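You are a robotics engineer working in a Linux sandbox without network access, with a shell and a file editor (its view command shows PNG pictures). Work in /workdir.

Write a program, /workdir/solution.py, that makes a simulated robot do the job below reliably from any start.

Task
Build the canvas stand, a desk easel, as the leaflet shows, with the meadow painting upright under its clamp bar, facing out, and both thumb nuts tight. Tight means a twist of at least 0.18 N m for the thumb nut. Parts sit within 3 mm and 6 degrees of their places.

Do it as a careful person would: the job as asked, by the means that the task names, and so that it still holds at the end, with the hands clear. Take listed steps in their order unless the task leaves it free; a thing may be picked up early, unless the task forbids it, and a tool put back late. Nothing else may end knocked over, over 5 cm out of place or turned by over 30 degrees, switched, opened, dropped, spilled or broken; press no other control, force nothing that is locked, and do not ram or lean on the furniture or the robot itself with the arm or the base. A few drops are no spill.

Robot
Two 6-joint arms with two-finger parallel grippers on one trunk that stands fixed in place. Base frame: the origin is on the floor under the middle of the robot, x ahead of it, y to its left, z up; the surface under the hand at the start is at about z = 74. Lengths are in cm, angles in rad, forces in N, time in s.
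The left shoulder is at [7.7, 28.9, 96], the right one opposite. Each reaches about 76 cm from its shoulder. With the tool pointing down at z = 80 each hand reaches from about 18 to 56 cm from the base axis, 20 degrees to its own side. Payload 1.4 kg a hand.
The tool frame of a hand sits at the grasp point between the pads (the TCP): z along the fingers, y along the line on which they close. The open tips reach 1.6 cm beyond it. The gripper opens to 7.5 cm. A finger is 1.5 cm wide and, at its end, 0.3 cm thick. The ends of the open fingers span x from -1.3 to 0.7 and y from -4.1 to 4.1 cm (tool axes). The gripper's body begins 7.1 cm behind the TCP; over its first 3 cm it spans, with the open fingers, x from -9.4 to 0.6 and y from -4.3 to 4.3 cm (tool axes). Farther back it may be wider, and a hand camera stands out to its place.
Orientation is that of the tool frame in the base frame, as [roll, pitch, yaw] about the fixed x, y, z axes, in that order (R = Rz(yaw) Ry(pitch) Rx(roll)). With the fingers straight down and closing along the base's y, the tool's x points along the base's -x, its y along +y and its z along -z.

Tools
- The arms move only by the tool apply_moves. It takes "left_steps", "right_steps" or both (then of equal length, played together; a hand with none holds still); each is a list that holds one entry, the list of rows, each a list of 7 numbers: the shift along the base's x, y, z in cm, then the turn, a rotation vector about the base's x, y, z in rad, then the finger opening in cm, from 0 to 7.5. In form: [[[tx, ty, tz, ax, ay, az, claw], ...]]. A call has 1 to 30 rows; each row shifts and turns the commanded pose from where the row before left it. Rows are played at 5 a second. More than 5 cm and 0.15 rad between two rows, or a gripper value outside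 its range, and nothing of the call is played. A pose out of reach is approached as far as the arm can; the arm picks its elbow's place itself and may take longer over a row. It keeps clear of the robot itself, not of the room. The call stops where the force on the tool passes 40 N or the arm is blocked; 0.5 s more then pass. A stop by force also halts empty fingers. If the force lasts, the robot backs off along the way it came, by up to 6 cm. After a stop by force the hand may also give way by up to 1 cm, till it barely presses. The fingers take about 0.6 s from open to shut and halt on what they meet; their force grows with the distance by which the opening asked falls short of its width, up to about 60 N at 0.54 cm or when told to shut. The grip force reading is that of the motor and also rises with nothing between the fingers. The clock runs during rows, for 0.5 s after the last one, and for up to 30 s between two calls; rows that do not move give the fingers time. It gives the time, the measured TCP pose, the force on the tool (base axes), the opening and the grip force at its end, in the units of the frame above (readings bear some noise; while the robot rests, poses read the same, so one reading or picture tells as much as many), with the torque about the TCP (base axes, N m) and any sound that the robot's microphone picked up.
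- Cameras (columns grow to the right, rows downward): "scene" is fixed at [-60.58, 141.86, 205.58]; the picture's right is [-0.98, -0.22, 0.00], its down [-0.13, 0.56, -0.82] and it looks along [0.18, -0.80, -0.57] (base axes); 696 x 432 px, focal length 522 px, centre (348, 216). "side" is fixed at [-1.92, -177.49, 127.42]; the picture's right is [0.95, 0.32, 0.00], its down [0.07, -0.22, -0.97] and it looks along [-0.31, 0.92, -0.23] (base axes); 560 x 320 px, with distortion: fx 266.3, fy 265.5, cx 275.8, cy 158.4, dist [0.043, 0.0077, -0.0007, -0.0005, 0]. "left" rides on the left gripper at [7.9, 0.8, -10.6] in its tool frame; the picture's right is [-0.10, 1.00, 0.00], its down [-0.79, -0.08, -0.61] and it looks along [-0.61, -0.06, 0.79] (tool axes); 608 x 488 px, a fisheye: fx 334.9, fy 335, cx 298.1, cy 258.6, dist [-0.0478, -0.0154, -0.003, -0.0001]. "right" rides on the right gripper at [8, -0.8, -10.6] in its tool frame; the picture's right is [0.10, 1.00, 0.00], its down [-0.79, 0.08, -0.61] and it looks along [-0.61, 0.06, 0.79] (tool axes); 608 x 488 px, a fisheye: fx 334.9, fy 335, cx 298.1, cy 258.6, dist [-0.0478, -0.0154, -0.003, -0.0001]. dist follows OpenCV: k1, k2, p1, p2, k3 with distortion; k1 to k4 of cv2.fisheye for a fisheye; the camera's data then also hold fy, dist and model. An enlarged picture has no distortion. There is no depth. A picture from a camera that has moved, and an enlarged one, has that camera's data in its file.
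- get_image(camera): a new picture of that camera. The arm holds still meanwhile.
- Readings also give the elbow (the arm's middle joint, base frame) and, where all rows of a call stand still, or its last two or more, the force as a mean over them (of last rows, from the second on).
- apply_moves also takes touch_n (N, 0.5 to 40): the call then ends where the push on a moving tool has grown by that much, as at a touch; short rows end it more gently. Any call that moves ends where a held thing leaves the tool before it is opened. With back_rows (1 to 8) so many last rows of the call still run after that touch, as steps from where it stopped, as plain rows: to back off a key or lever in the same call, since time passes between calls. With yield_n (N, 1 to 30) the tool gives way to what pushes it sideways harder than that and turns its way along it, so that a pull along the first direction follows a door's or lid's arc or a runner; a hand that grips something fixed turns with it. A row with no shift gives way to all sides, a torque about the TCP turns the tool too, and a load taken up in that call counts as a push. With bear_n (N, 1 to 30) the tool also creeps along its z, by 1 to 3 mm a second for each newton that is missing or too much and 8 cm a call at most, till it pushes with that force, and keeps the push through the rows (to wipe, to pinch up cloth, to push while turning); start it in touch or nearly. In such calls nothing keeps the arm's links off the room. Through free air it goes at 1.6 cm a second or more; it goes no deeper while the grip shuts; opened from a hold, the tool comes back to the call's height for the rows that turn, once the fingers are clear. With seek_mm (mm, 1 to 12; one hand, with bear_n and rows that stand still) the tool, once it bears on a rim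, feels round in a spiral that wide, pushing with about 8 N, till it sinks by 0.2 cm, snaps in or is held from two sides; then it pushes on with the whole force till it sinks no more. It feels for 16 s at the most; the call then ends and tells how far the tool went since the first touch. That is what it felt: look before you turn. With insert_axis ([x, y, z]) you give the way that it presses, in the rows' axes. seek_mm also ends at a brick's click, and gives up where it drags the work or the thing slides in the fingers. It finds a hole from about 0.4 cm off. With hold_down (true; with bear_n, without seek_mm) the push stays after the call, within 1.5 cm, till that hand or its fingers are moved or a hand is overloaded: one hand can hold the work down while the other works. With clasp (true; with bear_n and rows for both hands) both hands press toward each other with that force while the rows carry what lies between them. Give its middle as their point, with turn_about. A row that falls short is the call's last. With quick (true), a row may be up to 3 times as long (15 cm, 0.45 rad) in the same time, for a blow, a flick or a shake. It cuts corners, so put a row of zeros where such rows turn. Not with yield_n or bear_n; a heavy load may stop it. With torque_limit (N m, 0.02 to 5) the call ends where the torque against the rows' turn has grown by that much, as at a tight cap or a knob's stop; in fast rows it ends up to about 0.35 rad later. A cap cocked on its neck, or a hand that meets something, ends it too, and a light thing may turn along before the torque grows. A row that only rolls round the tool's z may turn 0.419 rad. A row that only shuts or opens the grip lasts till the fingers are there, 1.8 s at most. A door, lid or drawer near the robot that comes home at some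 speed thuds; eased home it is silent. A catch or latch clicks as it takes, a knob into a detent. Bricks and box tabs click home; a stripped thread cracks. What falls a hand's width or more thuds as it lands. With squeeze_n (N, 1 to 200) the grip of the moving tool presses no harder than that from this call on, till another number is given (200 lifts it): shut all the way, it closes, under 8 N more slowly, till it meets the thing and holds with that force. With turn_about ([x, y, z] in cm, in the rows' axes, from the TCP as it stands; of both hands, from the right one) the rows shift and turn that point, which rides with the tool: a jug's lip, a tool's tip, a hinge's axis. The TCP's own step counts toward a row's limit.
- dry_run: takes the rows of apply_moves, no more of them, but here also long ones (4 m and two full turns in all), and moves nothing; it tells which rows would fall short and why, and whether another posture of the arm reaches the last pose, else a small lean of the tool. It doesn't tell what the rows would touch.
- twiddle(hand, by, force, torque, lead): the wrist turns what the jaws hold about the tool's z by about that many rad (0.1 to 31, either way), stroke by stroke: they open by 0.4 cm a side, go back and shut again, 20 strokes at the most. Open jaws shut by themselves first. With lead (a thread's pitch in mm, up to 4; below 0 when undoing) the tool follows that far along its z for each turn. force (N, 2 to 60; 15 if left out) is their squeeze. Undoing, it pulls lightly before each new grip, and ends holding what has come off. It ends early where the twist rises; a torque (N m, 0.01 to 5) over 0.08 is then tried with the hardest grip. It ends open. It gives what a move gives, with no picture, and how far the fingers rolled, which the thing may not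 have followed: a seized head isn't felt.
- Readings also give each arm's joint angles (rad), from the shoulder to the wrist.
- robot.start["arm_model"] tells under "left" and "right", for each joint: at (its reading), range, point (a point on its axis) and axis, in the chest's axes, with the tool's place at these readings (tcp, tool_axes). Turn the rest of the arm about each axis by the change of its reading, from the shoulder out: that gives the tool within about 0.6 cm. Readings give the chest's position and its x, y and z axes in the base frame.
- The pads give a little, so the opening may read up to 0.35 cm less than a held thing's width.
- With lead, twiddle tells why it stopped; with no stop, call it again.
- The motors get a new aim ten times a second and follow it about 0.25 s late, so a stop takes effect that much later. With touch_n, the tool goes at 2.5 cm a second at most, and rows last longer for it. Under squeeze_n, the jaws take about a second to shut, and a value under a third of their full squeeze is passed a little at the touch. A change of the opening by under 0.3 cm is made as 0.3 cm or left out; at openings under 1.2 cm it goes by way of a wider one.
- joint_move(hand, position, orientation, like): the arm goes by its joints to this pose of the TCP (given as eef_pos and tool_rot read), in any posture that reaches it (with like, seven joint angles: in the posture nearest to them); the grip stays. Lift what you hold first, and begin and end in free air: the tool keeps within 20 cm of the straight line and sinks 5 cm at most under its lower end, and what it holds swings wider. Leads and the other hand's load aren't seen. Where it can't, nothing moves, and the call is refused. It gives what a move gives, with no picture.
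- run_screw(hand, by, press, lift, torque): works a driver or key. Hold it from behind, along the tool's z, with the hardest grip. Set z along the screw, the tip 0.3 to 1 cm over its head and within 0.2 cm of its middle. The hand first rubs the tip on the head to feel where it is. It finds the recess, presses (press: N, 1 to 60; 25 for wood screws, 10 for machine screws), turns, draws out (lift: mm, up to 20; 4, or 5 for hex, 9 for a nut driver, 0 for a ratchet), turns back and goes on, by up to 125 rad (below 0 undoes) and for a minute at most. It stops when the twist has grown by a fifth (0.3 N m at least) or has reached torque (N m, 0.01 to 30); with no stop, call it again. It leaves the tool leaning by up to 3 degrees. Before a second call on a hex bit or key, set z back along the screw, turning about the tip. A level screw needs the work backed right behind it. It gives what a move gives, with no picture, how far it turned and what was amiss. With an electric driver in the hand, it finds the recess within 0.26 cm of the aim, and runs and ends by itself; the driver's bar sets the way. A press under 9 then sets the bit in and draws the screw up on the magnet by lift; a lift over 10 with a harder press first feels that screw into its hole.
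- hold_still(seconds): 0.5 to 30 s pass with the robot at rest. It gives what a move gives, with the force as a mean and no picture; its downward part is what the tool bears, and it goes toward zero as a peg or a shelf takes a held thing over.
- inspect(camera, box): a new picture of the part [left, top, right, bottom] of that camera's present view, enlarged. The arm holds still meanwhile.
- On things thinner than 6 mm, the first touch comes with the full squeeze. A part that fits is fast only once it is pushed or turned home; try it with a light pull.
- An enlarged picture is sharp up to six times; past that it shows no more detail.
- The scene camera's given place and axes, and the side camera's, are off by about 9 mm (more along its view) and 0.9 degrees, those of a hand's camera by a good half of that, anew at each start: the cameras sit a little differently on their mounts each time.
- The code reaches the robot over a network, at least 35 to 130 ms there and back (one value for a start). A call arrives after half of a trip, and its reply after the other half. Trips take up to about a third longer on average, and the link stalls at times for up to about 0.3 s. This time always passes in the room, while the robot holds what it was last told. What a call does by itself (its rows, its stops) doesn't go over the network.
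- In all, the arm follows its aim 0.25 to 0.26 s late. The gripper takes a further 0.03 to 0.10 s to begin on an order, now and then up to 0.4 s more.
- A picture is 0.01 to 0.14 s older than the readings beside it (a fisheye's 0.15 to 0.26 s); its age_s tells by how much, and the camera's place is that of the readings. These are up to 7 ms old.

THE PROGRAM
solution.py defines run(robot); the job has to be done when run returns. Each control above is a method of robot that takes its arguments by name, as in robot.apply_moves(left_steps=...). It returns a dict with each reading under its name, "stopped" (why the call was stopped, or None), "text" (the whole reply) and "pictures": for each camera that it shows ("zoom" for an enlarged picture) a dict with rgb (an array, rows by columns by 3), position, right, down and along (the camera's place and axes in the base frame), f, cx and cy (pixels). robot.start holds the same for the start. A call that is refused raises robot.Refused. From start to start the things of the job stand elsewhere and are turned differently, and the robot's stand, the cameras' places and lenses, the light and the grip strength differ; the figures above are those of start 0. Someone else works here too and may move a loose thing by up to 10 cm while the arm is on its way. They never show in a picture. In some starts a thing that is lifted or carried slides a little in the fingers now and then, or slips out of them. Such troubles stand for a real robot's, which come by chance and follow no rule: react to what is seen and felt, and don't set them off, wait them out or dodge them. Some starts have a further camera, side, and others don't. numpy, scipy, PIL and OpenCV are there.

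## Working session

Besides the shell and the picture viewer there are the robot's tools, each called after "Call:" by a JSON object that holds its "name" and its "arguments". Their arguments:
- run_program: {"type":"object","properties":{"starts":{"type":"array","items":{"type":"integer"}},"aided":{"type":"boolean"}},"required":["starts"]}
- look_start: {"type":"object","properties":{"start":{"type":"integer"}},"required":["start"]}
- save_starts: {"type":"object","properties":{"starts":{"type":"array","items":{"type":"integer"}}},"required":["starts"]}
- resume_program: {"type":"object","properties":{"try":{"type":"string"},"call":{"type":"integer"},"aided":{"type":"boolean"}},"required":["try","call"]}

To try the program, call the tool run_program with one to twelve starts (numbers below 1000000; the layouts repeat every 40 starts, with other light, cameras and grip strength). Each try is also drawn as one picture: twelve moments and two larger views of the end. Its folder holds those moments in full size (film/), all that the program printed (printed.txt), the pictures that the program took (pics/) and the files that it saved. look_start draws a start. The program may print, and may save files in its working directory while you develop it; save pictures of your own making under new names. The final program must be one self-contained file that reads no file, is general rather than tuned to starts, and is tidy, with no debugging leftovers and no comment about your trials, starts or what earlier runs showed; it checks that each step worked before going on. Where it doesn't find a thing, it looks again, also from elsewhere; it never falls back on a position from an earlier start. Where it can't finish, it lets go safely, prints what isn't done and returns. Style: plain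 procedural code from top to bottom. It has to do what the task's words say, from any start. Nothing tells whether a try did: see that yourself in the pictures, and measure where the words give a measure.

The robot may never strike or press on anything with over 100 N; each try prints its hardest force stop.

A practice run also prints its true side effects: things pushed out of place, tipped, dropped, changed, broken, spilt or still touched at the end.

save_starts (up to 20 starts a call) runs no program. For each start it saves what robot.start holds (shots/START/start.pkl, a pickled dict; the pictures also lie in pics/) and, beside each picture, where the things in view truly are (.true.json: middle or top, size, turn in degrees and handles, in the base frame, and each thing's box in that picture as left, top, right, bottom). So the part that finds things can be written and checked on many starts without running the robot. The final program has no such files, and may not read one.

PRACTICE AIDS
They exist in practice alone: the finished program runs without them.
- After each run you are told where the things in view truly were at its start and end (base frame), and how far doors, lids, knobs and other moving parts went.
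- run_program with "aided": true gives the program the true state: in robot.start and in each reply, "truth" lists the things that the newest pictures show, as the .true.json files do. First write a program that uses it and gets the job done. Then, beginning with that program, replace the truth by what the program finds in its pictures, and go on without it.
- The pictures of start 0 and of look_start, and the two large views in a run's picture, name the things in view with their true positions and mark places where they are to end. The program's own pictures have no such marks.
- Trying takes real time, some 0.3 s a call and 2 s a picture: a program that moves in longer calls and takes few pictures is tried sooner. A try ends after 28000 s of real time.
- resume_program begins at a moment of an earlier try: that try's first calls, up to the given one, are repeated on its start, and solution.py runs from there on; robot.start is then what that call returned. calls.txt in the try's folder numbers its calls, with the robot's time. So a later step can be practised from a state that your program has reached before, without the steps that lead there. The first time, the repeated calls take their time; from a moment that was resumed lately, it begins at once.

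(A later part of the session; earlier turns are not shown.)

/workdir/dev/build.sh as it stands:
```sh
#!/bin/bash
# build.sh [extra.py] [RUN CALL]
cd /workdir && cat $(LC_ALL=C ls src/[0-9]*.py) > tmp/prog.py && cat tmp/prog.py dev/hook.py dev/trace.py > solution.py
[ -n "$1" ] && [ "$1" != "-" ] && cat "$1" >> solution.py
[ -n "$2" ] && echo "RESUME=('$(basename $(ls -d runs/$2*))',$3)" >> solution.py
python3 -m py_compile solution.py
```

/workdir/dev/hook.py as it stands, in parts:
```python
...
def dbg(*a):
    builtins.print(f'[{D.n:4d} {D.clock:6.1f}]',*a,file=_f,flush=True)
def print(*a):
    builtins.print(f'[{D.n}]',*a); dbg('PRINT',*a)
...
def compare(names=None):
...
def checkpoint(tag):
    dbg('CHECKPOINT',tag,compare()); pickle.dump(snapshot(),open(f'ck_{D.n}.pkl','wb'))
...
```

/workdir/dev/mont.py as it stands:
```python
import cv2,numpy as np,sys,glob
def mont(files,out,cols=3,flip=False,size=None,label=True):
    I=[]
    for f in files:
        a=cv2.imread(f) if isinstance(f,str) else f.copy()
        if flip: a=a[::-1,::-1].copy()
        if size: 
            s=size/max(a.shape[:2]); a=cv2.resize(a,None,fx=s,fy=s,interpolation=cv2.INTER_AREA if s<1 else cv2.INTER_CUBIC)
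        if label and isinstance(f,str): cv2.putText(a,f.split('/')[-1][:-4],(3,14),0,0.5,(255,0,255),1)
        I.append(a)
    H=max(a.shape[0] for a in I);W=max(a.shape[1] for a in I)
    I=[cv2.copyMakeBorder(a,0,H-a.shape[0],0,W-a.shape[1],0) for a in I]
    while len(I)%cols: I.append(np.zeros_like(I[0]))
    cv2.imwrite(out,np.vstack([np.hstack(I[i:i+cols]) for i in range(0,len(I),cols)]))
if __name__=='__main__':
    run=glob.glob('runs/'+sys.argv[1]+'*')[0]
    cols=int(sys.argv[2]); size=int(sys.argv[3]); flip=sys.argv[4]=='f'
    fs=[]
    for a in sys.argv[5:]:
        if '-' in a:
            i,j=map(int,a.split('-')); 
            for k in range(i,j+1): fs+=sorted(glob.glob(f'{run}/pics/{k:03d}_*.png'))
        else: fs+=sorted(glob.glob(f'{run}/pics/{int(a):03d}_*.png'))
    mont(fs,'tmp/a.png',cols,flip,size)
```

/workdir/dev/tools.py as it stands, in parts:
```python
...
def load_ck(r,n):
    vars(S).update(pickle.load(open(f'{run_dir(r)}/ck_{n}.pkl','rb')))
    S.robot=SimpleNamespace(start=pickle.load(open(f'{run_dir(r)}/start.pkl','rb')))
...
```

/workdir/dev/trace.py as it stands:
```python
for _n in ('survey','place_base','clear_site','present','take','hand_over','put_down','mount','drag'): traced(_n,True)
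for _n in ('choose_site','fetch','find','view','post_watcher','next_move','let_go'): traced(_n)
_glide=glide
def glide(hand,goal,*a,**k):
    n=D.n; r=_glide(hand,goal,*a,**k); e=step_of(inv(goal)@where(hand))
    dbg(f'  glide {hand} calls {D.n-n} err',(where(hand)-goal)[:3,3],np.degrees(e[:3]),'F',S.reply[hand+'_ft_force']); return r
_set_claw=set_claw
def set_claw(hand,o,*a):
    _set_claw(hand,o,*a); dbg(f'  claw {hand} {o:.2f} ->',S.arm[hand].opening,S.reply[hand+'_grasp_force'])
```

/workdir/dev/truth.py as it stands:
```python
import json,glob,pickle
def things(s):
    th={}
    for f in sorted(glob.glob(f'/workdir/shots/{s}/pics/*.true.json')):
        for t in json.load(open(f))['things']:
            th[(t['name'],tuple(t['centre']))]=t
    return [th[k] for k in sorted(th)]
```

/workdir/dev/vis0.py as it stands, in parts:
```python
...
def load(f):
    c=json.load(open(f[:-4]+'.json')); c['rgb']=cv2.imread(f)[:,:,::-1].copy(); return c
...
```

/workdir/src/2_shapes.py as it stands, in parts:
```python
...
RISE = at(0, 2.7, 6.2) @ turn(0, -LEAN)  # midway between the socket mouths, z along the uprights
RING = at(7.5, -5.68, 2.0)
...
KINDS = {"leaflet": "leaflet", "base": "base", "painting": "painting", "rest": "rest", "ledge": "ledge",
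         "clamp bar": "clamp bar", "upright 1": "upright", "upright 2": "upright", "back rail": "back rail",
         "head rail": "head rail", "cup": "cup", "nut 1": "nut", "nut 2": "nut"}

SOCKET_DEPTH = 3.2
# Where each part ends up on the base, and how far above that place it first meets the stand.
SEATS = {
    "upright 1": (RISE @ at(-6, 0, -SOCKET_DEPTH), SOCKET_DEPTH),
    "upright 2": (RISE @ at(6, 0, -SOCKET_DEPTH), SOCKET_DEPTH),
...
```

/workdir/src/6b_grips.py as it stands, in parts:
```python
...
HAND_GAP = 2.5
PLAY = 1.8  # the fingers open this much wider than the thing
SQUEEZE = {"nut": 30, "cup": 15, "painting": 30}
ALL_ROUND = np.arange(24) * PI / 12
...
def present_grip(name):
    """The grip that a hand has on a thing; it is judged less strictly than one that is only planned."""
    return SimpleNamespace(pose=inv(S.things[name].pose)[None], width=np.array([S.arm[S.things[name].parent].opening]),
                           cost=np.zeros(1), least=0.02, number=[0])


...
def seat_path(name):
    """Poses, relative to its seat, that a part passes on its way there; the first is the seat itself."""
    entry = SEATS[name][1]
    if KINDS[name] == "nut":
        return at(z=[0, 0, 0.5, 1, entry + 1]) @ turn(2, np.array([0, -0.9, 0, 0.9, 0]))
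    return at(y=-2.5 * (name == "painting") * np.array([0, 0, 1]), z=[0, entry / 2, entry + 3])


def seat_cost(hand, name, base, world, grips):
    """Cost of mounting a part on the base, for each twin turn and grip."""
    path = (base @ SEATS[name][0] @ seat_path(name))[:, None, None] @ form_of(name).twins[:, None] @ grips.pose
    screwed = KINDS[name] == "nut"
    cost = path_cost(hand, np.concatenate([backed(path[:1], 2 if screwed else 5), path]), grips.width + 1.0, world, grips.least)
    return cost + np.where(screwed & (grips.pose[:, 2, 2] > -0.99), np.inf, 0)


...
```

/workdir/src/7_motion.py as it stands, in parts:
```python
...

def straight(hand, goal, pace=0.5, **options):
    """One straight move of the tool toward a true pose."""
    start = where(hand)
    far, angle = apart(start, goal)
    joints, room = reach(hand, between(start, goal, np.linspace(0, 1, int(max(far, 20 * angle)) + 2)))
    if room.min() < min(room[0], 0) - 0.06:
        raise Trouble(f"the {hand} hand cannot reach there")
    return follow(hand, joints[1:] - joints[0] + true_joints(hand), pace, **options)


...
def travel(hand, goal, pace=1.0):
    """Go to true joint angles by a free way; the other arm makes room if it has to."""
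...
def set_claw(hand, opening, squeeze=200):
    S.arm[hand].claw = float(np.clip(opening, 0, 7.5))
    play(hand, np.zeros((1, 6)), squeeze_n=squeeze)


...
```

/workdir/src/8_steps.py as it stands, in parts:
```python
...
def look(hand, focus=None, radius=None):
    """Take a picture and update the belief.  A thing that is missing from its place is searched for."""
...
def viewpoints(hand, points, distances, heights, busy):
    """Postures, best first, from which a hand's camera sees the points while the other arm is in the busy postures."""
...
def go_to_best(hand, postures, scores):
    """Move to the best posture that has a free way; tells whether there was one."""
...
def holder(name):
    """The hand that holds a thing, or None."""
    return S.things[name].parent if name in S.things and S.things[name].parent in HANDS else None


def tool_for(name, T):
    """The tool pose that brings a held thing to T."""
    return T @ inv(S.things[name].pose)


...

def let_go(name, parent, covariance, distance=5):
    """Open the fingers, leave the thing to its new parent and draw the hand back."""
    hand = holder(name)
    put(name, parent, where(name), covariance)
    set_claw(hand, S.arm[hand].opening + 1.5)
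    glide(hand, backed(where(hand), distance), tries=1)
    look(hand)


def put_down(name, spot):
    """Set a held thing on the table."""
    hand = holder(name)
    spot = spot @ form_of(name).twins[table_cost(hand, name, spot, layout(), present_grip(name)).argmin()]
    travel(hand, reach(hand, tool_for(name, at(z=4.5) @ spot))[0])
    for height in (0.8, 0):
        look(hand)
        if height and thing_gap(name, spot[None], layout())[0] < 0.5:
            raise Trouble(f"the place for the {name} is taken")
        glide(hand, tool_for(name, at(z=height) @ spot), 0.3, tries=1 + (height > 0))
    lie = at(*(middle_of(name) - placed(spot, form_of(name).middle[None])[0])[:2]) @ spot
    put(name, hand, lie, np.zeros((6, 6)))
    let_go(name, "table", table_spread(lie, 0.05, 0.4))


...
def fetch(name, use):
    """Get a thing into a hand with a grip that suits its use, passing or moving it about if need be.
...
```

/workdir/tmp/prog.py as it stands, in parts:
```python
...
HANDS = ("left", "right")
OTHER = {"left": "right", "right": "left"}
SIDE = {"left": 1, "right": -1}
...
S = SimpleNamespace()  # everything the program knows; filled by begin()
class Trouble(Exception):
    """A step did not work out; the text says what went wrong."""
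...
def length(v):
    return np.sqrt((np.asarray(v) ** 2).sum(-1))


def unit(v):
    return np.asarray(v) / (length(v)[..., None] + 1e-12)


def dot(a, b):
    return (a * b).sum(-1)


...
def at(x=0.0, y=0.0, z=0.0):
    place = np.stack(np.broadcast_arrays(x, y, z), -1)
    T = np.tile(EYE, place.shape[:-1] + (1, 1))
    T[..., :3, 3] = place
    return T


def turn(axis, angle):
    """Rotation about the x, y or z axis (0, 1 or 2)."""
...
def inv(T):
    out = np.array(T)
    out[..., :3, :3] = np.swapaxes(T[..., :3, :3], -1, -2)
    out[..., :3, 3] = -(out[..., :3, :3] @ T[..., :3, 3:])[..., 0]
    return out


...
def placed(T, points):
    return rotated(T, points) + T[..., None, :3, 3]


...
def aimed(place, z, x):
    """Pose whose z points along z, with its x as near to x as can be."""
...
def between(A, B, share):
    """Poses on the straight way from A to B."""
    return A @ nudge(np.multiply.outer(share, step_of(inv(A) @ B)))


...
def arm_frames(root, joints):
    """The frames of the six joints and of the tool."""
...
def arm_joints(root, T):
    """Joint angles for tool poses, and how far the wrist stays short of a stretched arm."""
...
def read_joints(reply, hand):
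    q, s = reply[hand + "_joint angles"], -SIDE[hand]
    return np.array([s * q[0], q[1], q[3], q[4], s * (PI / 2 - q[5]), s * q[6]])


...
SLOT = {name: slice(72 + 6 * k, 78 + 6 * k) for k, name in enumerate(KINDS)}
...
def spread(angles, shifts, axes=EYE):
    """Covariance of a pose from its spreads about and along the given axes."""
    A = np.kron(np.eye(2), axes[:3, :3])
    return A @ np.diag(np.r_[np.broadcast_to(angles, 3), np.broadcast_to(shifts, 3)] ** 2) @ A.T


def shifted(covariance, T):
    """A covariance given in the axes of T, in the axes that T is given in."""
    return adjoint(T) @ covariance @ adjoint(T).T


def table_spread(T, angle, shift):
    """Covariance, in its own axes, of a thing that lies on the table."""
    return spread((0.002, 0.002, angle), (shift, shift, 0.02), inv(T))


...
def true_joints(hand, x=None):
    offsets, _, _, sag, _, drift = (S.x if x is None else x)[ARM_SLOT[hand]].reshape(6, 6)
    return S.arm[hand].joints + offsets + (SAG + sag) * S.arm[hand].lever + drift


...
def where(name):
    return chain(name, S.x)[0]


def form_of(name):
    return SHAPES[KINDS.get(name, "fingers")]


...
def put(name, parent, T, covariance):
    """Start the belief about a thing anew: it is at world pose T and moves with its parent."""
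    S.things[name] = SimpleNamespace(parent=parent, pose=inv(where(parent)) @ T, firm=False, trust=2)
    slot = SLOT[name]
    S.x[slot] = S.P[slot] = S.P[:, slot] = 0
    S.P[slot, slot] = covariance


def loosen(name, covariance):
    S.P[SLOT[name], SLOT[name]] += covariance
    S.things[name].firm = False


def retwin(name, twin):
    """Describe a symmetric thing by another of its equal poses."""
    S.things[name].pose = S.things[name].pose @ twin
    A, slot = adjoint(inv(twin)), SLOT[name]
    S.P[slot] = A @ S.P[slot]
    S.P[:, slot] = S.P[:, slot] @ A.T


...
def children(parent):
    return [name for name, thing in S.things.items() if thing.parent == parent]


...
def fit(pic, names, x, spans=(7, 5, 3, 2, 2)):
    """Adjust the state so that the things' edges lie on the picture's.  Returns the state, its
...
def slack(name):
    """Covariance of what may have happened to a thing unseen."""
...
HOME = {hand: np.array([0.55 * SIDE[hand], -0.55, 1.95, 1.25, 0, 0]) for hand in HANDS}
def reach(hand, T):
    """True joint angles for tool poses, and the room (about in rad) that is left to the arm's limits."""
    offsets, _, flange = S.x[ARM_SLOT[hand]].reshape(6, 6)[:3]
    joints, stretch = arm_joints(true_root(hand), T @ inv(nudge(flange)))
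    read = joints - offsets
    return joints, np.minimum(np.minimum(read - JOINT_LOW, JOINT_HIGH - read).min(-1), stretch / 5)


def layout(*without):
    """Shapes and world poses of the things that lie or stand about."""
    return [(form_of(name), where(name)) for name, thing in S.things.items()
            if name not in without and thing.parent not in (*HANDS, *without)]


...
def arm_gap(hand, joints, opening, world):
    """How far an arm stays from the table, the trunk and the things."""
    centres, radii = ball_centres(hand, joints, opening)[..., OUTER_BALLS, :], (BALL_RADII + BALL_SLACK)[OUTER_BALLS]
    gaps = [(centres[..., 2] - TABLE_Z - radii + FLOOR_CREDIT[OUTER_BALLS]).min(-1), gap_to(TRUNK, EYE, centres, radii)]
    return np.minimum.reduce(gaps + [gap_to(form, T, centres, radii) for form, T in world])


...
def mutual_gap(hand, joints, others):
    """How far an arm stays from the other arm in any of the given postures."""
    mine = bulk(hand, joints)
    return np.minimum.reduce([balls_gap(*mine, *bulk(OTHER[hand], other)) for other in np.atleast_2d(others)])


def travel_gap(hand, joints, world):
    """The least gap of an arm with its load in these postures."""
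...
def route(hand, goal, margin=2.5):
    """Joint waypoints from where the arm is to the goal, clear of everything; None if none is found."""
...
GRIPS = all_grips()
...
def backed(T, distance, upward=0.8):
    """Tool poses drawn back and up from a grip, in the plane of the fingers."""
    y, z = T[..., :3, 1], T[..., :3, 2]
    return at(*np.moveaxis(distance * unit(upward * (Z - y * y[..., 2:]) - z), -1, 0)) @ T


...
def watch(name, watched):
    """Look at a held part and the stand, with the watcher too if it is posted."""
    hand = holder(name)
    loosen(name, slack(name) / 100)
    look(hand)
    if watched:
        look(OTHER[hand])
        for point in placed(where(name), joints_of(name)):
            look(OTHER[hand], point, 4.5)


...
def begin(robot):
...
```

```bash
cd /workdir && cat > tmp/j1.py <<'EOF'
import sys; sys.path.insert(0,'/workdir/dev')
from tools import *
L=pickle.load(open('runs/009_start0/log.pkl','rb'))+pickle.load(open('runs/010_start0/log.pkl','rb'))
st=pickle.load(open('runs/009_start0/start.pkl','rb'))
def pose(r,h):
    T=at(*r[h+'_eef_pos']); T[:3,:3]=Rotation.from_euler('xyz',r[h+'_tool_rot']).as_matrix(); return T
h=sys.argv[1]; lo,hi=int(sys.argv[2]),int(sys.argv[3])
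root=at(*st['chest position'])@at(6,30*SIDE[h])
cmd=arm_frames(root,read_joints(st,h))[-1]; prev=read_joints(st,h); pq=prev
for n,name,kw,r in L:
    if h+'_joint angles' not in r: continue
    q=read_joints(r,h); rows=kw.get(h+'_steps',[[]])[0]
    for row in rows:
        cmd=cmd.copy(); cmd[:3,3]+=row[:3]; cmd[:3,:3]=Rotation.from_rotvec(row[3:6]).as_matrix()@cmd[:3,:3]
    qc=arm_joints(root,cmd)[0]
    if lo<=n<=hi and (rows or np.abs(q-prev).max()>0):
        print(n,name[:5],len(rows),'dcmd',np.round((qc-pq)*1000).astype(int),'dq',np.round((q-prev)*1000).astype(int),'lag',np.round((qc-q)*1000).astype(int),'pos lag',(cmd-arm_frames(root,q)[-1])[:3,3], r['stopped'] or '')
    prev=q; pq=qc
EOF
python3 tmp/j1.py right 165 250; python3 tmp/j1.py left 60 95
```

```text
165 apply 1 dcmd [0 0 0 0 0 0] dq [-1 -2  0  0  1  0] lag [ 2 -3 -1  6 -6  5] pos lag [-0.158  0.057  0.015] 
166 apply 19 dcmd [  904   887  -147 -1678   670   809] dq [  906   882  -151 -1661   657   805] lag [  0   2   4 -10   7   9] pos lag [-0.106  0.061 -0.038] 
169 apply 4 dcmd [  54  127 -159    6  -40    2] dq [  55  124 -147   -4  -28    7] lag [-1  5 -8  0 -4  4] pos lag [0.239 0.004 0.069] 
170 apply 2 dcmd [ -1   2 -12   9 -13  -4] dq [ -1   5 -14   4 -13   0] lag [-1  3 -6  4 -4  1] pos lag [ 0.183 -0.054  0.025] 
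173 apply 2 dcmd [  8  22 -30   9  -6  -5] dq [  7  19 -31  12  -5  -5] lag [-1  6 -4  1 -5  1] pos lag [ 0.202 -0.005 -0.148] 
174 apply 2 dcmd [ 1  3  1 -4 -1  0] dq [0 2 0 0 0 0] lag [ 0  7 -3 -3 -5  1] pos lag [ 0.197  0.037 -0.187] 
175 apply 1 dcmd [0 0 0 0 0 0] dq [ 1  0  7 -9 -5  5] lag [ -1   7 -10   6   0  -4] pos lag [ 0.199  0.026 -0.068] 
177 apply 0 dcmd [0 0 0 0 0 0] dq [0 0 1 0 0 0] lag [ -1   7 -11   6   0  -4] pos lag [ 0.209  0.03  -0.024] 
181 apply 17 dcmd [  562    57  -126   496  -197 -1231] dq [  564    66  -132   494  -201 -1229] lag [-2 -2 -5  8  4 -6] pos lag [ 0.07  -0.064  0.206] 
182 hold_ 0 dcmd [0 0 0 0 0 0] dq [0 0 0 0 2 0] lag [-2 -2 -5  8  2 -6] pos lag [ 0.102 -0.074  0.201] 
185 apply 0 dcmd [0 0 0 0 0 0] dq [ 0  0 -2  0  0  0] lag [-2 -2 -3  8  2 -6] pos lag [ 0.081 -0.106  0.114] 
191 apply 4 dcmd [ -4  31   9 -11   9 -24] dq [ -7  26   9  -2   7 -26] lag [ 1  3 -4 -1  4 -4] pos lag [-0.044  0.131  0.017] 
192 apply 2 dcmd [ 3  5 -1 -9  2  2] dq [ 5  7 -4  0  0 -2] lag [ -1   1   0 -10   6   0] pos lag [0.036 0.141 0.162] 
193 apply 2 dcmd [-2 -2  3 -9  2  5] dq [ 0  0  0 -7  0  0] lag [ -3  -1   3 -12   7   5] pos lag [0.063 0.062 0.186] 
194 hold_ 0 dcmd [0 0 0 0 0 0] dq [ 0  0 -2  0  0  0] lag [ -3  -1   5 -12   7   5] pos lag [0.04  0.028 0.1  ] 
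199 apply 2 dcmd [-2 -1  1  2  6  1] dq [-1  0  7 -3  0  2] lag [-4 -2 -1 -7 13  3] pos lag [0.045 0.064 0.354] 
200 apply 2 dcmd [-1 -1 -6  5  5 -1] dq [-4 -1  0  0 10  2] lag [-1 -3 -7 -2  8  0] pos lag [0.015 0.158 0.522] 
201 apply 2 dcmd [ 3  0 -6  5 -5 -3] dq [  4   0 -12   1  -1   0] lag [-2 -3 -1  2  5 -3] pos lag [ 0.052 -0.056  0.19 ] 
207 apply 2 dcmd [-1  0  6  4 -4 -2] dq [-2  1  0 13  0 -4] lag [-2 -4  5 -7  1 -1] pos lag [ 0.082 -0.051  0.15 ] 
208 apply 2 dcmd [ 1 -1  6 -8 -4  2] dq [ 0 -5 11 -6 -7  0] lag [-1  0  0 -9  3  0] pos lag [0.083 0.103 0.201] 
209 apply 2 dcmd [ 1  4 -5 -2  3  2] dq [ 2  2 -6  0 -2  0] lag [ -3   2   0 -11   8   2] pos lag [0.085 0.101 0.106] 
210 hold_ 0 dcmd [0 0 0 0 0 0] dq [ 0  0 -1  0  0  0] lag [ -3   2   1 -11   8   2] pos lag [0.074 0.084 0.063] 
215 apply 4 dcmd [ -1   5   8 -13   1  -1] dq [ 0  5  3 -5  0  0] lag [ -4   2   6 -19   9   1] pos lag [ 0.134  0.065 -0.009] 
221 apply 4 dcmd [ -1   5   7 -13   1  -1] dq [ -2   7   7 -16   0   0] lag [ -3   1   6 -16  10   1] pos lag [0.047 0.039 0.   ] 
222 apply 4 dcmd [ -1   6   7 -13   1  -1] dq [  0   3  12 -15   0   0] lag [ -4   3   2 -13  11   0] pos lag [0.136 0.064 0.014] 
223 apply 4 dcmd [ -1   6   7 -12   1  -1] dq [ -4   6   9 -12   0   0] lag [ -2   3  -1 -14  12  -1] pos lag [0.008 0.189 0.125] 
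226 hold_ 0 dcmd [0 0 0 0 0 0] dq [ 0  0  0 -2  0  0] lag [ -2   3  -1 -12  12  -1] pos lag [-0.008  0.164  0.088] 
229 apply 4 dcmd [ -1   6   7 -12   1  -1] dq [  0   5   5 -11   0   0] lag [ -3   4   1 -13  14  -1] pos lag [ 0.034  0.119 -0.011] 
230 apply 4 dcmd [ -1   6   6 -12   1  -1] dq [ -3  10   4 -10   3   0] lag [ -1   0   3 -15  12  -2] pos lag [-0.035  0.142  0.143] 
231 apply 4 dcmd [ -1   6   6 -12   1  -1] dq [ -2   7   7 -16   2  -1] lag [  0   0   3 -11  11  -2] pos lag [-0.081  0.129  0.145] 
237 apply 4 dcmd [ -1   7   6 -12   1  -1] dq [ -2   7   5 -12   2   0] lag [  0  -1   3 -11  10  -2] pos lag [-0.112  0.13   0.136] 
238 apply 4 dcmd [ -1   7   6 -12   1  -1] dq [-1  6  4 -9  2  0] lag [  0   0   5 -14   9  -3] pos lag [-0.079  0.122  0.083] 
239 apply 4 dcmd [ -1   7   5 -12   1  -1] dq [ -2   7   7 -12   1   0] lag [  1   0   3 -14   9  -4] pos lag [-0.095  0.174  0.161] 
240 hold_ 0 dcmd [0 0 0 0 0 0] dq [ 0  0  0 -2  0  0] lag [  1   0   3 -12   9  -4] pos lag [-0.112  0.15   0.124] 
242 hold_ 0 dcmd [0 0 0 0 0 0] dq [0 0 1 0 0 0] lag [  1   0   2 -12   9  -4] pos lag [-0.099  0.17   0.166] 
245 apply 4 dcmd [ -1   7   5 -12   1  -1] dq [ 0  3  0 -5  2  0] lag [  0   4   7 -19   8  -4] pos lag [-0.034  0.103 -0.153] 
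246 apply 4 dcmd [ -1   7   5 -12   1  -1] dq [ -2   4   4 -12  11   0] lag [  0   7   8 -19  -2  -5] pos lag [ 0.067  0.048 -0.401] 
247 apply 4 dcmd [ -1   7   5 -12   1  -1] dq [ -2   3  10 -25   8   5] lag [  1  11   3  -5  -9 -11] pos lag [ 0.117 -0.028 -0.683] 
248 hold_ 0 dcmd [0 0 0 0 0 0] dq [ 0  0  0 -1  0  0] lag [  1  11   3  -4  -9 -11] pos lag [ 0.109 -0.04  -0.702] 
62 apply 12 dcmd [  11  180   74 -256    2   26] dq [  15  194   63 -261    0   37] lag [  1 -57  -2  56   3  10] pos lag [-0.126  0.066  0.866] 
63 apply 2 dcmd [ -5  -2   4   2   2 -10] dq [-2  2  7 -6  0  0] lag [ -2 -61  -5  64   5   0] pos lag [-0.155  0.058  0.964] 
66 apply 3 dcmd [  1  40   8 -48   0  -4] dq [  0  40   7 -45   1  -4] lag [ -1 -61  -3  61   4  -1] pos lag [-0.109  0.054  0.935] 
67 apply 1 dcmd [0 0 0 0 0 0] dq [-1  5  0  0  2 -3] lag [  0 -66  -3  61   2   2] pos lag [-0.002  0.024  0.998] 
68 apply 10 dcmd [   1 -238  -95  333    0    1] dq [   8 -251  -82  326    2    3] lag [ -7 -53 -16  67   0   0] pos lag [-0.174 -0.111  1.064] 
71 apply 1 dcmd [0 0 0 0 0 0] dq [ -1  -4  -3 -10  -2  -3] lag [ -6 -49 -13  77   2   3] pos lag [-0.585 -0.028  0.953] 
72 apply 18 dcmd [  -52   663  -687   287   -21 -1760] dq [  -60   639  -697   328   -19 -1758] lag [  2 -25  -3  36  -1   1] pos lag [-0.322  0.086  0.933] 
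73 hold_ 0 dcmd [0 0 0 0 0 0] dq [ 0  0 -1  0  0  0] lag [  2 -25  -2  36  -1   1] pos lag [-0.359  0.091  0.924] 
75 apply 4 dcmd [  -5  105   47 -138   10  -12] dq [  -8  103   55 -141    2  -19] lag [  5 -22 -10  39   7   7] pos lag [0.002 0.28  0.943] 
76 apply 2 dcmd [  4   5 -13   4  10   7] dq [  5  10 -20   7  12   4] lag [  5 -27  -3  36   5  10] pos lag [-0.131  0.255  0.984] 
77 hold_ 0 dcmd [0 0 0 0 0 0] dq [-2  0  0  0  0  0] lag [  7 -27  -3  36   5  10] pos lag [-0.124  0.3    0.984] 
79 apply 2 dcmd [  1  13  17 -30  -2   6] dq [  4   9  15 -23   0   7] lag [  4 -23  -1  29   3   9] pos lag [-0.141  0.193  0.805] 
80 apply 2 dcmd [-3  5  1 -7 -2 -2] dq [-4  5  5 -9  0  0] lag [  5 -23  -4  31   1   8] pos lag [-0.029  0.159  0.844] 
81 apply 1 dcmd [0 0 0 0 0 0] dq [ 2  4 -1  2 -2  0] lag [  3 -27  -3  29   3   8] pos lag [0.048 0.135 0.897] 
82 apply 4 dcmd [   0 -122  -36  158    0    0] dq [   5 -121  -32  148    2    1] lag [ -2 -28  -7  39   1   7] pos lag [-0.145  0.017  1.062] 
85 apply 15 dcmd [990  17 -52 -30 201 763] dq [988   7 -47 -22 194 763] lag [  0 -17 -12  31   8   7] pos lag [-0.056  0.149  0.865] 
88 apply 9 dcmd [  -3  105   32 -136    8   -2] dq [   0  110   23 -131    7    3] lag [ -3 -22  -4  26   8   1] pos lag [-0.024  0.058  0.838] 
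91 apply 2 dcmd [ -3  19  10 -33  -2  -4] dq [ -3  21   9 -32   1   0] lag [ -3 -25  -3  25   5  -3] pos lag [0.047 0.04  0.856] 
92 apply 1 dcmd [0 0 0 0 0 0] dq [-2 -1  3 -5  2  0] lag [ -1 -24  -6  30   3  -3] pos lag [0.017 0.037 0.887] 
93 apply 8 dcmd [ -16 -110  -71  184   -3  -16] dq [ -14 -109  -64  178   -2  -17] lag [ -3 -24 -13  36   2  -2] pos lag [ 0.095 -0.005  1.052] 
```

```bash
cd /workdir && python3 - <<'EOF'
import re
p='src/2_shapes.py'; s=open(p).read()
i=s.index('\n\n\nSOCKET_DEPTH = 3.2')
s=s[:i]+'''
SOCKET_DEPTH = 3.6
SHOULDER, NECK, STUD = np.array([12, 20.7, 23.1]) - SOCKET_DEPTH  # the steps of an upright, over its socket
PIVOT = at(z=-SOCKET_DEPTH / 2)
LEANING = RISE @ PIVOT @ turn(0, -0.033) @ inv(PIVOT)  # the uprights sink back as far as their sockets allow
# Where each part ends up on the base, and the heights over that place at which it meets a closer fit.
SEATS = {
    "upright 1": (RISE @ at(-6, 0, -SOCKET_DEPTH), [SOCKET_DEPTH]),
    "upright 2": (RISE @ at(6, 0, -SOCKET_DEPTH), [SOCKET_DEPTH]),
    "ledge": (RISE, [STUD, NECK, SHOULDER]),
    "back rail": (LEANING @ at(z=SHOULDER), [STUD - SHOULDER, NECK - SHOULDER]),
    "painting": (RISE @ at(0, -2.2, 1.4), [0.7]),
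    "clamp bar": (LEANING @ at(z=13.8), [STUD - 13.8, NECK - 13.8]),
    "head rail": (LEANING @ at(z=NECK), [STUD - NECK]),
    "nut 1": (LEANING @ at(-6, 0, NECK + 1.2), [STUD - NECK - 1.2]),
    "nut 2": (LEANING @ at(6, 0, NECK + 1.2), [STUD - NECK - 1.2]),
    "cup": (RING, [0.6]),
}


'''
open(p,'w').write(s)
p='src/6b_grips.py'; s=open(p).read()
s=s.replace("    entry = SEATS[name][1]\n","    entry = SEATS[name][1][0]\n").replace("grips.width + 1.0, world","grips.width + RELEASE, world")
s=s.replace("PLAY = 1.8  # the fingers open this much wider than the thing\n","PLAY, RELEASE = 1.8, 1.2  # the fingers open this much wider than a thing, to take it and to leave it\n")
open(p,'w').write(s)
p='src/7_motion.py'; s=open(p).read()
s=s.replace('''def straight(hand, goal, pace=0.5, **options):
    """One straight move of the tool toward a true pose."""
    start = where(hand)
''','''def straight(hand, goal, pace=0.5, start=None, **options):
    """One straight move of the tool toward a true pose, reckoned from where it is or from a given start."""
    start = where(hand) if start is None else start
''')
open(p,'w').write(s)
p='src/8_steps.py'; s=open(p).read()
s=s.replace('''def let_go(name, parent, covariance, distance=5):
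    """Open the fingers, leave the thing to its new parent and draw the hand back."""
    hand = holder(name)
    put(name, parent, where(name), covariance)
    set_claw(hand, S.arm[hand].opening + 1.5)
''','''def let_go(name, parent, T, covariance, distance=5):
    """Open the fingers, leave the thing at T to its new parent and draw the hand back."""
    hand = holder(name)
    put(name, parent, T, covariance)
    set_claw(hand, S.arm[hand].opening + RELEASE + 0.1)
''').replace('''    put(name, hand, lie, np.zeros((6, 6)))
    let_go(name, "table", table_spread(lie, 0.05, 0.4))''','''    let_go(name, "table", lie, table_spread(lie, 0.05, 0.4))''')
open(p,'w').write(s)
EOF
cat > src/8b_mount.py <<'EOF'
# ------------------------------------------------------------------------------------ putting it together

UPRIGHTS = ("upright 1", "upright 2")
BARS = ("ledge", "back rail", "clamp bar", "head rail")
ROCKING = shifted(spread((0.01, 0.012, 0.02), 0.02), inv(PIVOT))
SEARCH = [(0, 0), (0, 0), (0, 0.12), (0, -0.12), (0.12, 0), (-0.12, 0), (0, 0), (0.15, 0.15), (-0.15, -0.15),
          (0.15, -0.15), (-0.15, 0.15), (0, 0.25), (0, -0.25)]


def seat_now(name, lift=0.0):
    """Where a part has to be at some height over its seat, going by the stand as it really is."""
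    base, seat = where("base"), SEATS[name][0] @ at(z=lift)
    height = (inv(RISE) @ seat)[2, 3] + SOCKET_DEPTH
    if name in BARS:
        left, right = (where(upright) @ at(z=height) for upright in UPRIGHTS)
        T = aimed((left + right)[:3, 3] / 2, (base @ seat)[:3, 2], (right - left)[:3, 3])
        return T @ at(z=(inv(T) @ base @ seat)[2, 3])
    if KINDS[name] == "nut":
        return where(name.replace("nut", "upright")) @ at(z=height)
    return base @ seat


def joints_of(name):
    """The points of a part, in its own axes, that have to meet the stand."""
    return np.array([[-6.0, 0, 0], [6, 0, 0]]) if name in BARS + ("painting",) else np.zeros((1, 3))


def misfit(name):
    """How far each joint of a part is off its way to the seat (x, y) and above the seat (z)."""
    height = (inv(seat_now(name)) @ where(name))[2, 3]
    return placed(inv(seat_now(name, height)) @ where(name), joints_of(name)) - joints_of(name) + height * Z


def post_watcher(name, lifts):
    """Put the free hand's camera where it sees the joints from another side than the working hand's."""
    hand = holder(name)
    watcher, poses = OTHER[hand], np.array([seat_now(name, lift) for lift in lifts])
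    points = placed(poses[0], (joints_of(name)[:, None] + [[0, 0, -0.8], [0, 0, -0.1], [0, 0, 0.5]]).reshape(-1, 3))
    busy = reach(hand, tool_for(name, poses))[0]
    set_claw(watcher, 7.5)
    postures, eyes, scores = viewpoints(watcher, points, (17, 34), (-0.1, 0.8), np.vstack([busy, true_joints(hand)]))
    sights = eyes - points.mean(0)
    own = (tool_for(name, poses[0]) @ S.arm[hand].mount)[:3, 3] - points.mean(0)
    across = length(np.cross(unit(sights), unit(own))) * length(np.cross(unit(sights), poses[0][:3, 2]))
    return go_to_best(watcher, postures, scores * (0.4 + across) / np.sqrt(length(sights)))


def watch(name, watched, touched=False):
    """Look at a held part and the stand, with the watcher too if it is posted."""
    hand = holder(name)
    loosen(name, slack(name) / (16 if touched else 200))
    for part in children("base"):
        S.P[SLOT[part], SLOT[part]] += (ROCKING if part in UPRIGHTS else spread(0.01, 0.15)) / (2 if touched else 30)
    if touched:
        S.P[SLOT["base"], SLOT["base"]] += table_spread(where("base"), 0.01, 0.1)
    look(hand)
    if watched:
        look(OTHER[hand])
        for point in placed(where(name), joints_of(name)):
            look(OTHER[hand], point, 4.5)


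def tool_over_seat(name, lift, aside=(0, 0)):
    """The tool pose that holds a part at a height over its seat."""
    T = seat_now(name, lift) @ at(*aside)
    if len(form_of(name).twins) > 2:
        T = aimed(T[:3, 3], T[:3, 2], where(name)[:3, 0])
    return tool_for(name, T)


def steer(name, lift, aside, within):
    """Bring a held part to a height over its seat; the joints stick and slip, so it may take some goes.
    Tells whether it was there already."""
    hand = holder(name)
    for attempt in range(6):
        off = misfit(name) - (*aside, lift)
        if length(off[:, :2]).max() < within * (1 + attempt / 5) and np.abs(off[:, 2]).max() < 0.25:
            return attempt == 0
        straight(hand, between(where(hand), tool_over_seat(name, lift, aside), 1 if np.abs(off).max() > 0.4 else 0.7), 0.3)
    return False


def sink(name, lift, aside=(0, 0), stride=0.5):
    """Lower a held part to a height over its seat, or until something holds it up; then ease the push.
    The command runs along the ideal way, so that no force builds up against the guides."""
    hand, height = holder(name), misfit(name)[:, 2].mean()
    aim, axis, free = where(hand), seat_now(name)[:3, 2], np.array(S.reply[hand + "_ft_force"])
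    for level in np.linspace(height, lift, int(abs(height - lift) / stride) + 2)[1:]:
        goal = tool_over_seat(name, level, aside)
        if straight(hand, goal, 0.15 * stride + 0.05, aim, touch_n=14):
            return False
        aim, lag = goal, misfit(name)[:, 2].mean() - level
        push = dot(S.reply[hand + "_ft_force"] - free, axis)
        dbg('   sink',round(level,2),'lag',round(lag,2),'push',round(push,1),misfit(name).ravel(),S.reply[hand + "_ft_force"])
        if lag + 0.06 * push > 0.65:
            straight(hand, where(hand), start=aim)
            return False
    return True


def thread(name, gate, watched):
    """Get a held part past a height at which the fit narrows."""
    within = 0.08 if KINDS[name] in ("nut", "head rail") else 0.13
    for aside in SEARCH:
        for _ in range(4):
            if steer(name, gate + 0.45, aside, within) and _:
                break
            watch(name, watched)
            dbg('   watched',misfit(name).ravel())
        free = sink(name, max(gate - 0.8, 0), aside)
        watch(name, watched, True)
        dbg('   after sink',free,misfit(name).ravel())
        if misfit(name)[:, 2].max() < gate - (0.3 if free else 0.45):
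            return
        straight(holder(name), tool_for(name, where(name) @ at(z=0.7)), 0.3)
    raise Trouble(f"the {name} does not go onto its place")


def present(name):
    """Fetch a part and hold it above its seat."""
    def use(hand, grips):
        return seat_cost(hand, name, where("base"), layout(name), grips)

    fetch(name, use)
    hand = holder(name)
    retwin(name, inv(form_of(name).twins[use(hand, present_grip(name)).argmin()]))
    travel(hand, reach(hand, tool_for(name, where("base") @ SEATS[name][0] @ seat_path(name)[-1]))[0])
    look(hand)


def mount(name):
    """Put a part on its seat."""
    present(name)
    gates = SEATS[name][1]
    watched = post_watcher(name, [gates[0] + 0.4, gates[0] + 3, gates[0] / 2, 0])
    checkpoint('posted')
    watch(name, watched)
    for gate in gates:
        if gate < gates[0]:
            sink(name, gate + 0.45, stride=3)
        thread(name, gate, watched)
    if misfit(name)[:, 2].mean() > 1:
        sink(name, 0.5, stride=3)
    sink(name, -0.6)
    watch(name, watched, True)
    dbg('   seated',misfit(name).ravel())
    if name in UPRIGHTS:
        let_go(name, "base", where("base") @ LEANING @ inv(RISE) @ SEATS[name][0], ROCKING)
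    else:
        let_go(name, "base", where(name) @ at(z=-misfit(name)[:, 2].mean()), spread(0.02, 0.15))
    if watched:
        look(OTHER[S.last_hand]) if 0 else None
EOF
python3 - <<'EOF'
p='/workdir/src/8b_mount.py'; s=open(p).read()
s=s.replace('''    if watched:
        look(OTHER[S.last_hand]) if 0 else None
''','''    if watched:
        look(OTHER[hand])
''').replace("    gates = SEATS[name][1]\n","    hand, gates = holder(name), SEATS[name][1]\n")
open(p,'w').write(s)
EOF
cat > tmp/x3.py <<'EOF'
def _run(robot):
    begin(robot)
    name='upright 1'; hand=holder(name); watched=True
    thread(name,3.6,True)
    sink(name, 0.5, stride=3)
    sink(name, -0.6)
    watch(name, watched, True)
    dbg('   seated',misfit(name).ravel())
    let_go(name, "base", where("base") @ LEANING @ inv(RISE) @ SEATS[name][0], ROCKING)
    look(OTHER[hand])
    for n in ('upright 2','ledge','back rail'):
        mount(n); dbg('MOUNTED',n,misfit(n).ravel(),compare())
EOF
dev/build.sh tmp/x3.py 009 214
```

```text
(no output)
```

Call:
{"name": "resume_program", "arguments": {"try": "009_start0", "call": 214, "aided": true}}

```text
start 0: the program crashed; ended at 366 s after 36 calls; force stops 0; side effects: none; picture: runs/011_start0/film.png
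truly, at the start (base frame, cm): easel base middle [54.0, -8.5, 77.2], turned -92.0 degrees; easel upright middle [38.0, 9.1, 74.6], turned -107.0 degrees; easel upright middle [36.2, 18.5, 74.6], turned -86.0 degrees; easel ledge middle [37.1, 25.5, 75.0], turned -5.0 degrees; back rail middle [31.3, -21.7, 74.9], turned -67.0 degrees; clamp bar middle [28.9, -45.2, 75.0], turned -11.0 degrees; head rail middle [42.2, -34.9, 74.6], turned -15.0 degrees; poppy meadow painting middle [56.7, -31.8, 81.3], turned -100.0 degrees; small brush cup middle [44.5, 45.2, 76.1], turned 178.0 degrees; thumb nut middle [32.8, -1.1, 74.7], turned -120.0 degrees; thumb nut middle [21.7, -22.9, 74.7], turned -69.0 degrees; canvas rest middle [56.7, -31.8, 75.4], turned -100.0 degrees; leaflet middle [65.3, 27.4, 87.3], turned -79.0 degrees
truly, at the end (base frame, cm): easel base middle [40.6, 28.2, 77.2], turned 90.0 degrees; easel upright middle [36.2, 22.1, 88.0], turned -90.0 degrees; easel upright middle [22.5, 31.4, 74.6], turned 167.0 degrees; easel ledge middle [27.9, 54.9, 75.0], turned 6.0 degrees; back rail middle [31.3, -21.7, 74.9], turned -67.0 degrees; clamp bar middle [28.9, -45.2, 75.0], turned -11.0 degrees; head rail middle [42.2, -34.9, 74.6], turned -15.0 degrees; poppy meadow painting middle [56.7, -31.8, 81.3], turned -100.0 degrees; small brush cup middle [44.5, 45.2, 76.1], turned 178.0 degrees; thumb nut middle [32.8, -1.1, 74.7], turned -120.0 degrees; thumb nut middle [21.7, -22.9, 74.7], turned -69.0 degrees; leaflet middle [65.3, 27.4, 87.3], turned -79.0 degrees
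calls 250 clock 365.7 real 58
Traceback (most recent call last):
  File "solution.py", line 1978, in run
    try: _run(Proxy(robot))
         ~~~~^^^^^^^^^^^^^^
  File "solution.py", line 2004, in _run
    mount(n); dbg('MOUNTED',n,misfit(n).ravel(),compare())
    ~~~~~^^^
  File "solution.py", line 1964, in g
    try: r=f(*a,**k)
           ~^^^^^^^^
  File "solution.py", line 1851, in mount
    present(name)
    ~~~~~~~^^^^^^
  File "solution.py", line 1964, in g
    try: r=f(*a,**k)
           ~^^^^^^^^
  File "solution.py", line 1842, in present
    fetch(name, use)
    ~~~~~^^^^^^^^^^^
  File "solution.py", line 1964, in g
    try: r=f(*a,**k)
           ~^^^^^^^^
  File "solution.py", line 1627, in fetch
    take(best[1], name, picks[best[1]][:, best[2]].argmin(), best[2])
    ~~~~^^^^^^^^^^^^^^^^^^^^^^^^^^^^^^^^^^^^^^^^^^^^^^^^^^^^^^^^^^^^^
  File "solution.py", line 1964, in g
    try: r=f(*a,**k)
           ~^^^^^^^^
  File "solution.py", line 1491, in take
    close_on(hand, name, way, k)
    ~~~~~~~~^^^^^^^^^^^^^^^^^^^^
  File "solution.py", line 1458, in close_on
    travel(hand, reach(hand, away)[0])
    ~~~~~~^^^^^^^^^^^^^^^^^^^^^^^^^^^^
  File "solution.py", line 1292, in travel
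    raise Trouble(f"no free way was found for the {hand} hand")
<run_path>.Trouble: no free way was found for the left hand
```

```bash
cd /workdir && cut -c1-220 runs/011_start0/dbg.txt | head -60; cat > tmp/r1.py <<'EOF'
import sys; sys.path.insert(0,'/workdir/dev')
from tools import *
load_ck('011',250)
print({h:true_joints(h) for h in HANDS})
for h in HANDS:
    print(h,'gap now',travel_gap(h,true_joints(h)[None],layout()),arm_gap(h,true_joints(h)[None],S.arm[h].opening,layout()),mutual_gap(h,true_joints(h)[None],true_joints(OTHER[h])),'home',travel_gap(h,HOME[h][None],layout()),route(h,HOME[h]),route(h,HOME[h],1.2))
EOF
python3 tmp/r1.py
```

```text
[ 216  322.4] absorb right  leaflet=0.87/0.01 base=0.60/0.01 ledge=0.65/0.02 upright 2=0.65/0.01 cup=0.41/0.01 upright 1=0.87/0.02 0.4s
[ 218  324.1] absorb left  leaflet=0.90/0.01 base=0.74/0.00 painting=0.88/0.01 rest=0.85/0.00 clamp bar=0.50/0.01 upright 1=0.83/0.03 back rail=0.81/0.00 head rail=0.65/0.01 nut 1=0.75/0.00 nut 2=0.69/0.01 0.3s
[ 219  324.1] absorb left zoom leaflet=0.62/0.01 base=0.79/0.00 painting=0.84/0.00 rest=0.57/0.01 upright 1=0.66/0.01 0.2s
[ 219  324.1]    watched [ 0.04 -0.08  4.2 ]
[ 220  326.1]    sink 3.73 lag -0.06 push 0.3 [0.02 0.04 3.67] [-1.1, -0.8, 0.4]
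[ 221  327.2]    sink 3.27 lag 0.06 push 1.7 [-0.05 -0.01  3.32] [-0.2, -0.6, 2.0]
[ 222  328.4]    sink 2.8 lag 0.02 push 0.4 [ 0.07 -0.01  2.82] [1.3, 0.1, 1.0]
[ 224  329.4] absorb right  leaflet=0.84/0.24 base=0.64/0.18 ledge=0.64/0.25 upright 2=0.63/0.18 cup=0.46/0.26 upright 1=0.90/0.11 0.3s
[ 226  331.0] absorb left  leaflet=0.90/0.13 base=0.75/0.11 painting=0.89/0.10 rest=0.85/0.11 clamp bar=0.54/0.09 upright 1=0.90/0.17 back rail=0.81/0.09 head rail=0.64/0.10 nut 1=0.77/0.09 nut 2=0.73/0.09 0.3s
[ 227  331.0] absorb left zoom leaflet=0.79/0.01 base=0.80/0.01 painting=0.79/0.01 rest=0.66/0.01 upright 1=0.80/0.01 0.2s
[ 227  331.0]    after sink True [0.04 0.06 2.82]
[ 228  333.6]    sink 0.5 lag 0.07 push -1.1 [-0.01 -0.04  0.57] [1.3, -0.9, 0.2]
[ 229  334.8]    sink 0.18 lag -0.04 push 0.6 [-0.06 -0.06  0.15] [-2.1, -2.1, 0.2]
[ 230  336.0]    sink -0.21 lag 0.16 push 3.6 [-0.08 -0.11 -0.05] [-2.2, -3.4, 3.2]
[ 231  337.2]    sink -0.6 lag 0.49 push 9.0 [ 0.18 -0.   -0.11] [-5.1, -7.3, 8.2]
[ 234  339.2] absorb right  leaflet=0.93/0.17 base=0.64/0.15 ledge=0.56/0.17 upright 2=0.64/0.13 cup=0.41/0.18 upright 1=0.92/0.15 0.7s
[ 236  341.1] absorb left  leaflet=0.90/0.01 base=0.70/0.05 painting=0.88/0.01 rest=0.83/0.01 clamp bar=0.48/0.02 upright 1=0.80/0.06 back rail=0.82/0.01 head rail=0.65/0.01 nut 1=0.74/0.01 nut 2=0.71/0.01 0.3s
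[ 237  341.1] absorb left zoom leaflet=0.80/0.01 base=0.77/0.01 0.1s
[ 237  341.1]    seated [-0.1  -0.03  0.04]
[ 237  341.1] > let_go upright 1 base
[ 238  342.9]   claw right 2.40 -> 2.42 0.1
[ 239  345.2]   glide right calls 1 err [ 0.18  0.08 -0.27] [ 0.17 -0.14  0.05] F [0.8, 3.8, 1.6]
[ 241  346.3] absorb right  leaflet=0.86/0.26 base=0.62/0.22 ledge=0.48/0.29 upright 2=0.66/0.20 cup=0.42/0.28 upright 1=0.80/0.30 0.5s
[ 241  346.3] < let_go upright 1 base  4.6s
[ 243  348.1] absorb left  leaflet=0.89/0.00 base=0.68/0.01 painting=0.88/0.01 rest=0.80/0.01 clamp bar=0.58/0.01 upright 1=0.87/0.04 back rail=0.80/0.01 head rail=0.65/0.01 nut 1=0.73/0.00 nut 2=0.74/0.01 0.3s
[ 243  348.1] CHECKPOINT mount upright 2 leaflet:(-1.2,-1.0,-0.0) base:(0.6,-0.2,0.0) ledge:(1.0,-0.2,0.0) clamp bar:(-0.4,-0.6,0.0) upright 1:(0.6,-0.1,-0.1) upright 2:(0.7,0.0,-0.0) back rail:(0.0,-0.5,0.0) head rail:(
[ 243  348.1] > mount upright 2
[ 243  348.1] CHECKPOINT present upright 2 leaflet:(-1.2,-1.0,-0.0) base:(0.6,-0.2,0.0) ledge:(1.0,-0.2,0.0) clamp bar:(-0.4,-0.6,0.0) upright 1:(0.6,-0.1,-0.1) upright 2:(0.7,0.0,-0.0) back rail:(0.0,-0.5,0.0) head rail
[ 243  348.1] > present upright 2
[ 243  348.1] > fetch upright 2
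[ 243  348.1] > find upright 2
[ 243  348.1] < find upright 2  0.0s
[ 243  348.1] CHECKPOINT take left upright 2 253 leaflet:(-1.2,-1.0,-0.0) base:(0.6,-0.2,0.0) ledge:(1.0,-0.2,0.0) clamp bar:(-0.4,-0.6,0.0) upright 1:(0.6,-0.1,-0.1) upright 2:(0.7,0.0,-0.0) back rail:(0.0,-0.5,0.0) hea
[ 243  348.1] > take left upright 2 253
[ 244  349.6]   claw left 3.20 -> 3.26 0.1
[ 250  365.7] < take left upright 2 253 TROUBLE no free way was found for the left hand
[ 250  365.7] < fetch upright 2 TROUBLE no free way was found for the left hand
[ 250  365.7] < present upright 2 TROUBLE no free way was found for the left hand
[ 250  365.7] < mount upright 2 TROUBLE no free way was found for the left hand
[ 250  365.7] Traceback (most recent call last):
  File "solution.py", line 1978, in run
    try: _run(Proxy(robot))
         ~~~~^^^^^^^^^^^^^^
  File "solution.py", line 2004, in _run
    mount(n); dbg('MOUNTED',n,misfit(n).ravel(),compare())
    ~~~~~^^^
  File "solution.py", line 1964, in g
    try: r=f(*a,**k)
           ~^^^^^^^^
  File "solution.py", line 1851, in mount
    present(name)
    ~~~~~~~^^^^^^
  File "solution.py", line 1964, in g
    try: r=f(*a,**k)
           ~^^^^^^^^
  File "solution.py", line 1842, in present
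    fetch(name, use)
    ~~~~~^^^^^^^^^^^
  File "solution.py", line 1964, in g
    try: r=f(*a,**k)
{'left': array([-0.959,  0.418,  2.394,  0.755,  0.548,  0.657]), 'right': array([-0.564, -0.562,  1.944,  1.252,  0.016, -0.02 ])}
left gap now [3.301] [3.301] [32.238] home [4.] [[-0.355 -0.522  2.153  1.171  0.317  0.718]
 [ 0.55  -0.55   1.95   1.25   0.     0.   ]] [[-0.673 -0.038  2.477  0.938  0.529  0.316]
 [ 0.55  -0.55   1.95   1.25   0.     0.   ]]
right gap now [4.] [4.] [32.238] home [4.] [[-0.55 -0.55  1.95  1.25  0.    0.  ]] [[-0.55 -0.55  1.95  1.25  0.    0.  ]]
```

```bash
cd /workdir && cat > tmp/r2.py <<'EOF'
import sys; sys.path.insert(0,'/workdir/dev')
from tools import *
L=pickle.load(open('runs/011_start0/log.pkl','rb'))
for n,name,kw,r in L[-7:]:
    h='left' if 'left_steps' in kw else 'right'
    print(n,h,len(kw[h+'_steps'][0]),np.sum(kw[h+'_steps'][0],0)[:3],read_joints(r,h),r[h+'_eef_pos'],[l for l in r['text'].split('\n') if not l.startswith(('left_','right_','chest','clock'))])
load_ck('011',243)
g=GRIPS['upright']; name='upright 2'
for tw in range(2):
    T=where(name)@form_of(name).twins[tw]@g.pose[253]
    print(reach('left',T),reach('left',backed(T,5)),backed(T,5)[:3,3],T[:3,2])
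EOF
python3 tmp/r2.py
```

```text
244 left 1 [0. 0. 0.] [ 0.34  -0.126  2.705  0.065 -0.978  1.058] [32.87, 27.16, 86.13] ["left joints allow a turn about the tool's z of: [0.873, -3.491]"]
245 right 24 [-11.469 -59.247   8.114] [-0.559 -0.576  1.958  1.197  0.047 -0.045] [22.97, -39.92, 105.96] ["right joints allow a turn about the tool's z of: [2.269, -2.269]"]
246 left 30 [-10.1    -1.805  -4.299] [-0.946  0.412  2.396  0.785  0.55   0.702] [23.5, 24.76, 82.39] ["left hand out of reach, approached as far as the arm can: row 30 (row 30: the arm would meet the robot's body; short by 0.9 cm and 0.052 rad)", "left joints allow a turn about the tool's z of: [0.0, -2.269]"]
247 left 3 [-1.043  1.235 -0.905] [-0.946  0.412  2.396  0.785  0.55   0.702] [23.49, 24.77, 82.39] ["left hand out of reach, approached as far as the arm can: row 1 (row 1: the arm would meet the robot's body; short by 1.3 cm and 0.07 rad)", "left joints allow a turn about the tool's z of: [0.0, -2.269]"]
248 left 3 [-1.677  1.927 -1.187] [-0.946  0.412  2.396  0.785  0.55   0.702] [23.49, 24.77, 82.39] ["left hand out of reach, approached as far as the arm can: row 1 (row 1: the arm would meet the robot's body; short by 1.4 cm and 0.087 rad)", "left joints allow a turn about the tool's z of: [0.0, -2.269]"]
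249 left 3 [-1.677  1.927 -1.187] [-0.946  0.412  2.396  0.785  0.55   0.702] [23.49, 24.77, 82.39] ["left hand out of reach, approached as far as the arm can: row 1 (row 1: the arm would meet the robot's body; short by 1.4 cm and 0.087 rad)", "left joints allow a turn about the tool's z of: [0.0, -2.269]"]
250 left 3 [-1.677  1.927 -1.187] [-0.946  0.412  2.396  0.785  0.55   0.702] [23.49, 24.77, 82.39] ["left hand out of reach, approached as far as the arm can: row 1 (row 1: the arm would meet the robot's body; short by 1.4 cm and 0.087 rad)", "left joints allow a turn about the tool's z of: [0.0, -2.269]"]
(array([-0.903,  0.715,  2.462,  0.514,  0.582,  0.752]), np.float64(0.5904781504525927)) (array([-0.977,  0.544,  2.412,  0.774,  0.542,  0.678]), np.float64(0.6404467706465966)) [21.966 26.491 80.746] [ 0.17   0.685 -0.709]
(array([-0.91 ,  2.081,  1.329, -3.956,  0.596,  2.417]), np.float64(-2.3954645090082236)) (array([-1.074,  2.044,  1.23 , -3.903,  0.505,  2.577]), np.float64(-2.342747918040791)) [21.251 23.737 73.626] [0.175 0.687 0.706]
```

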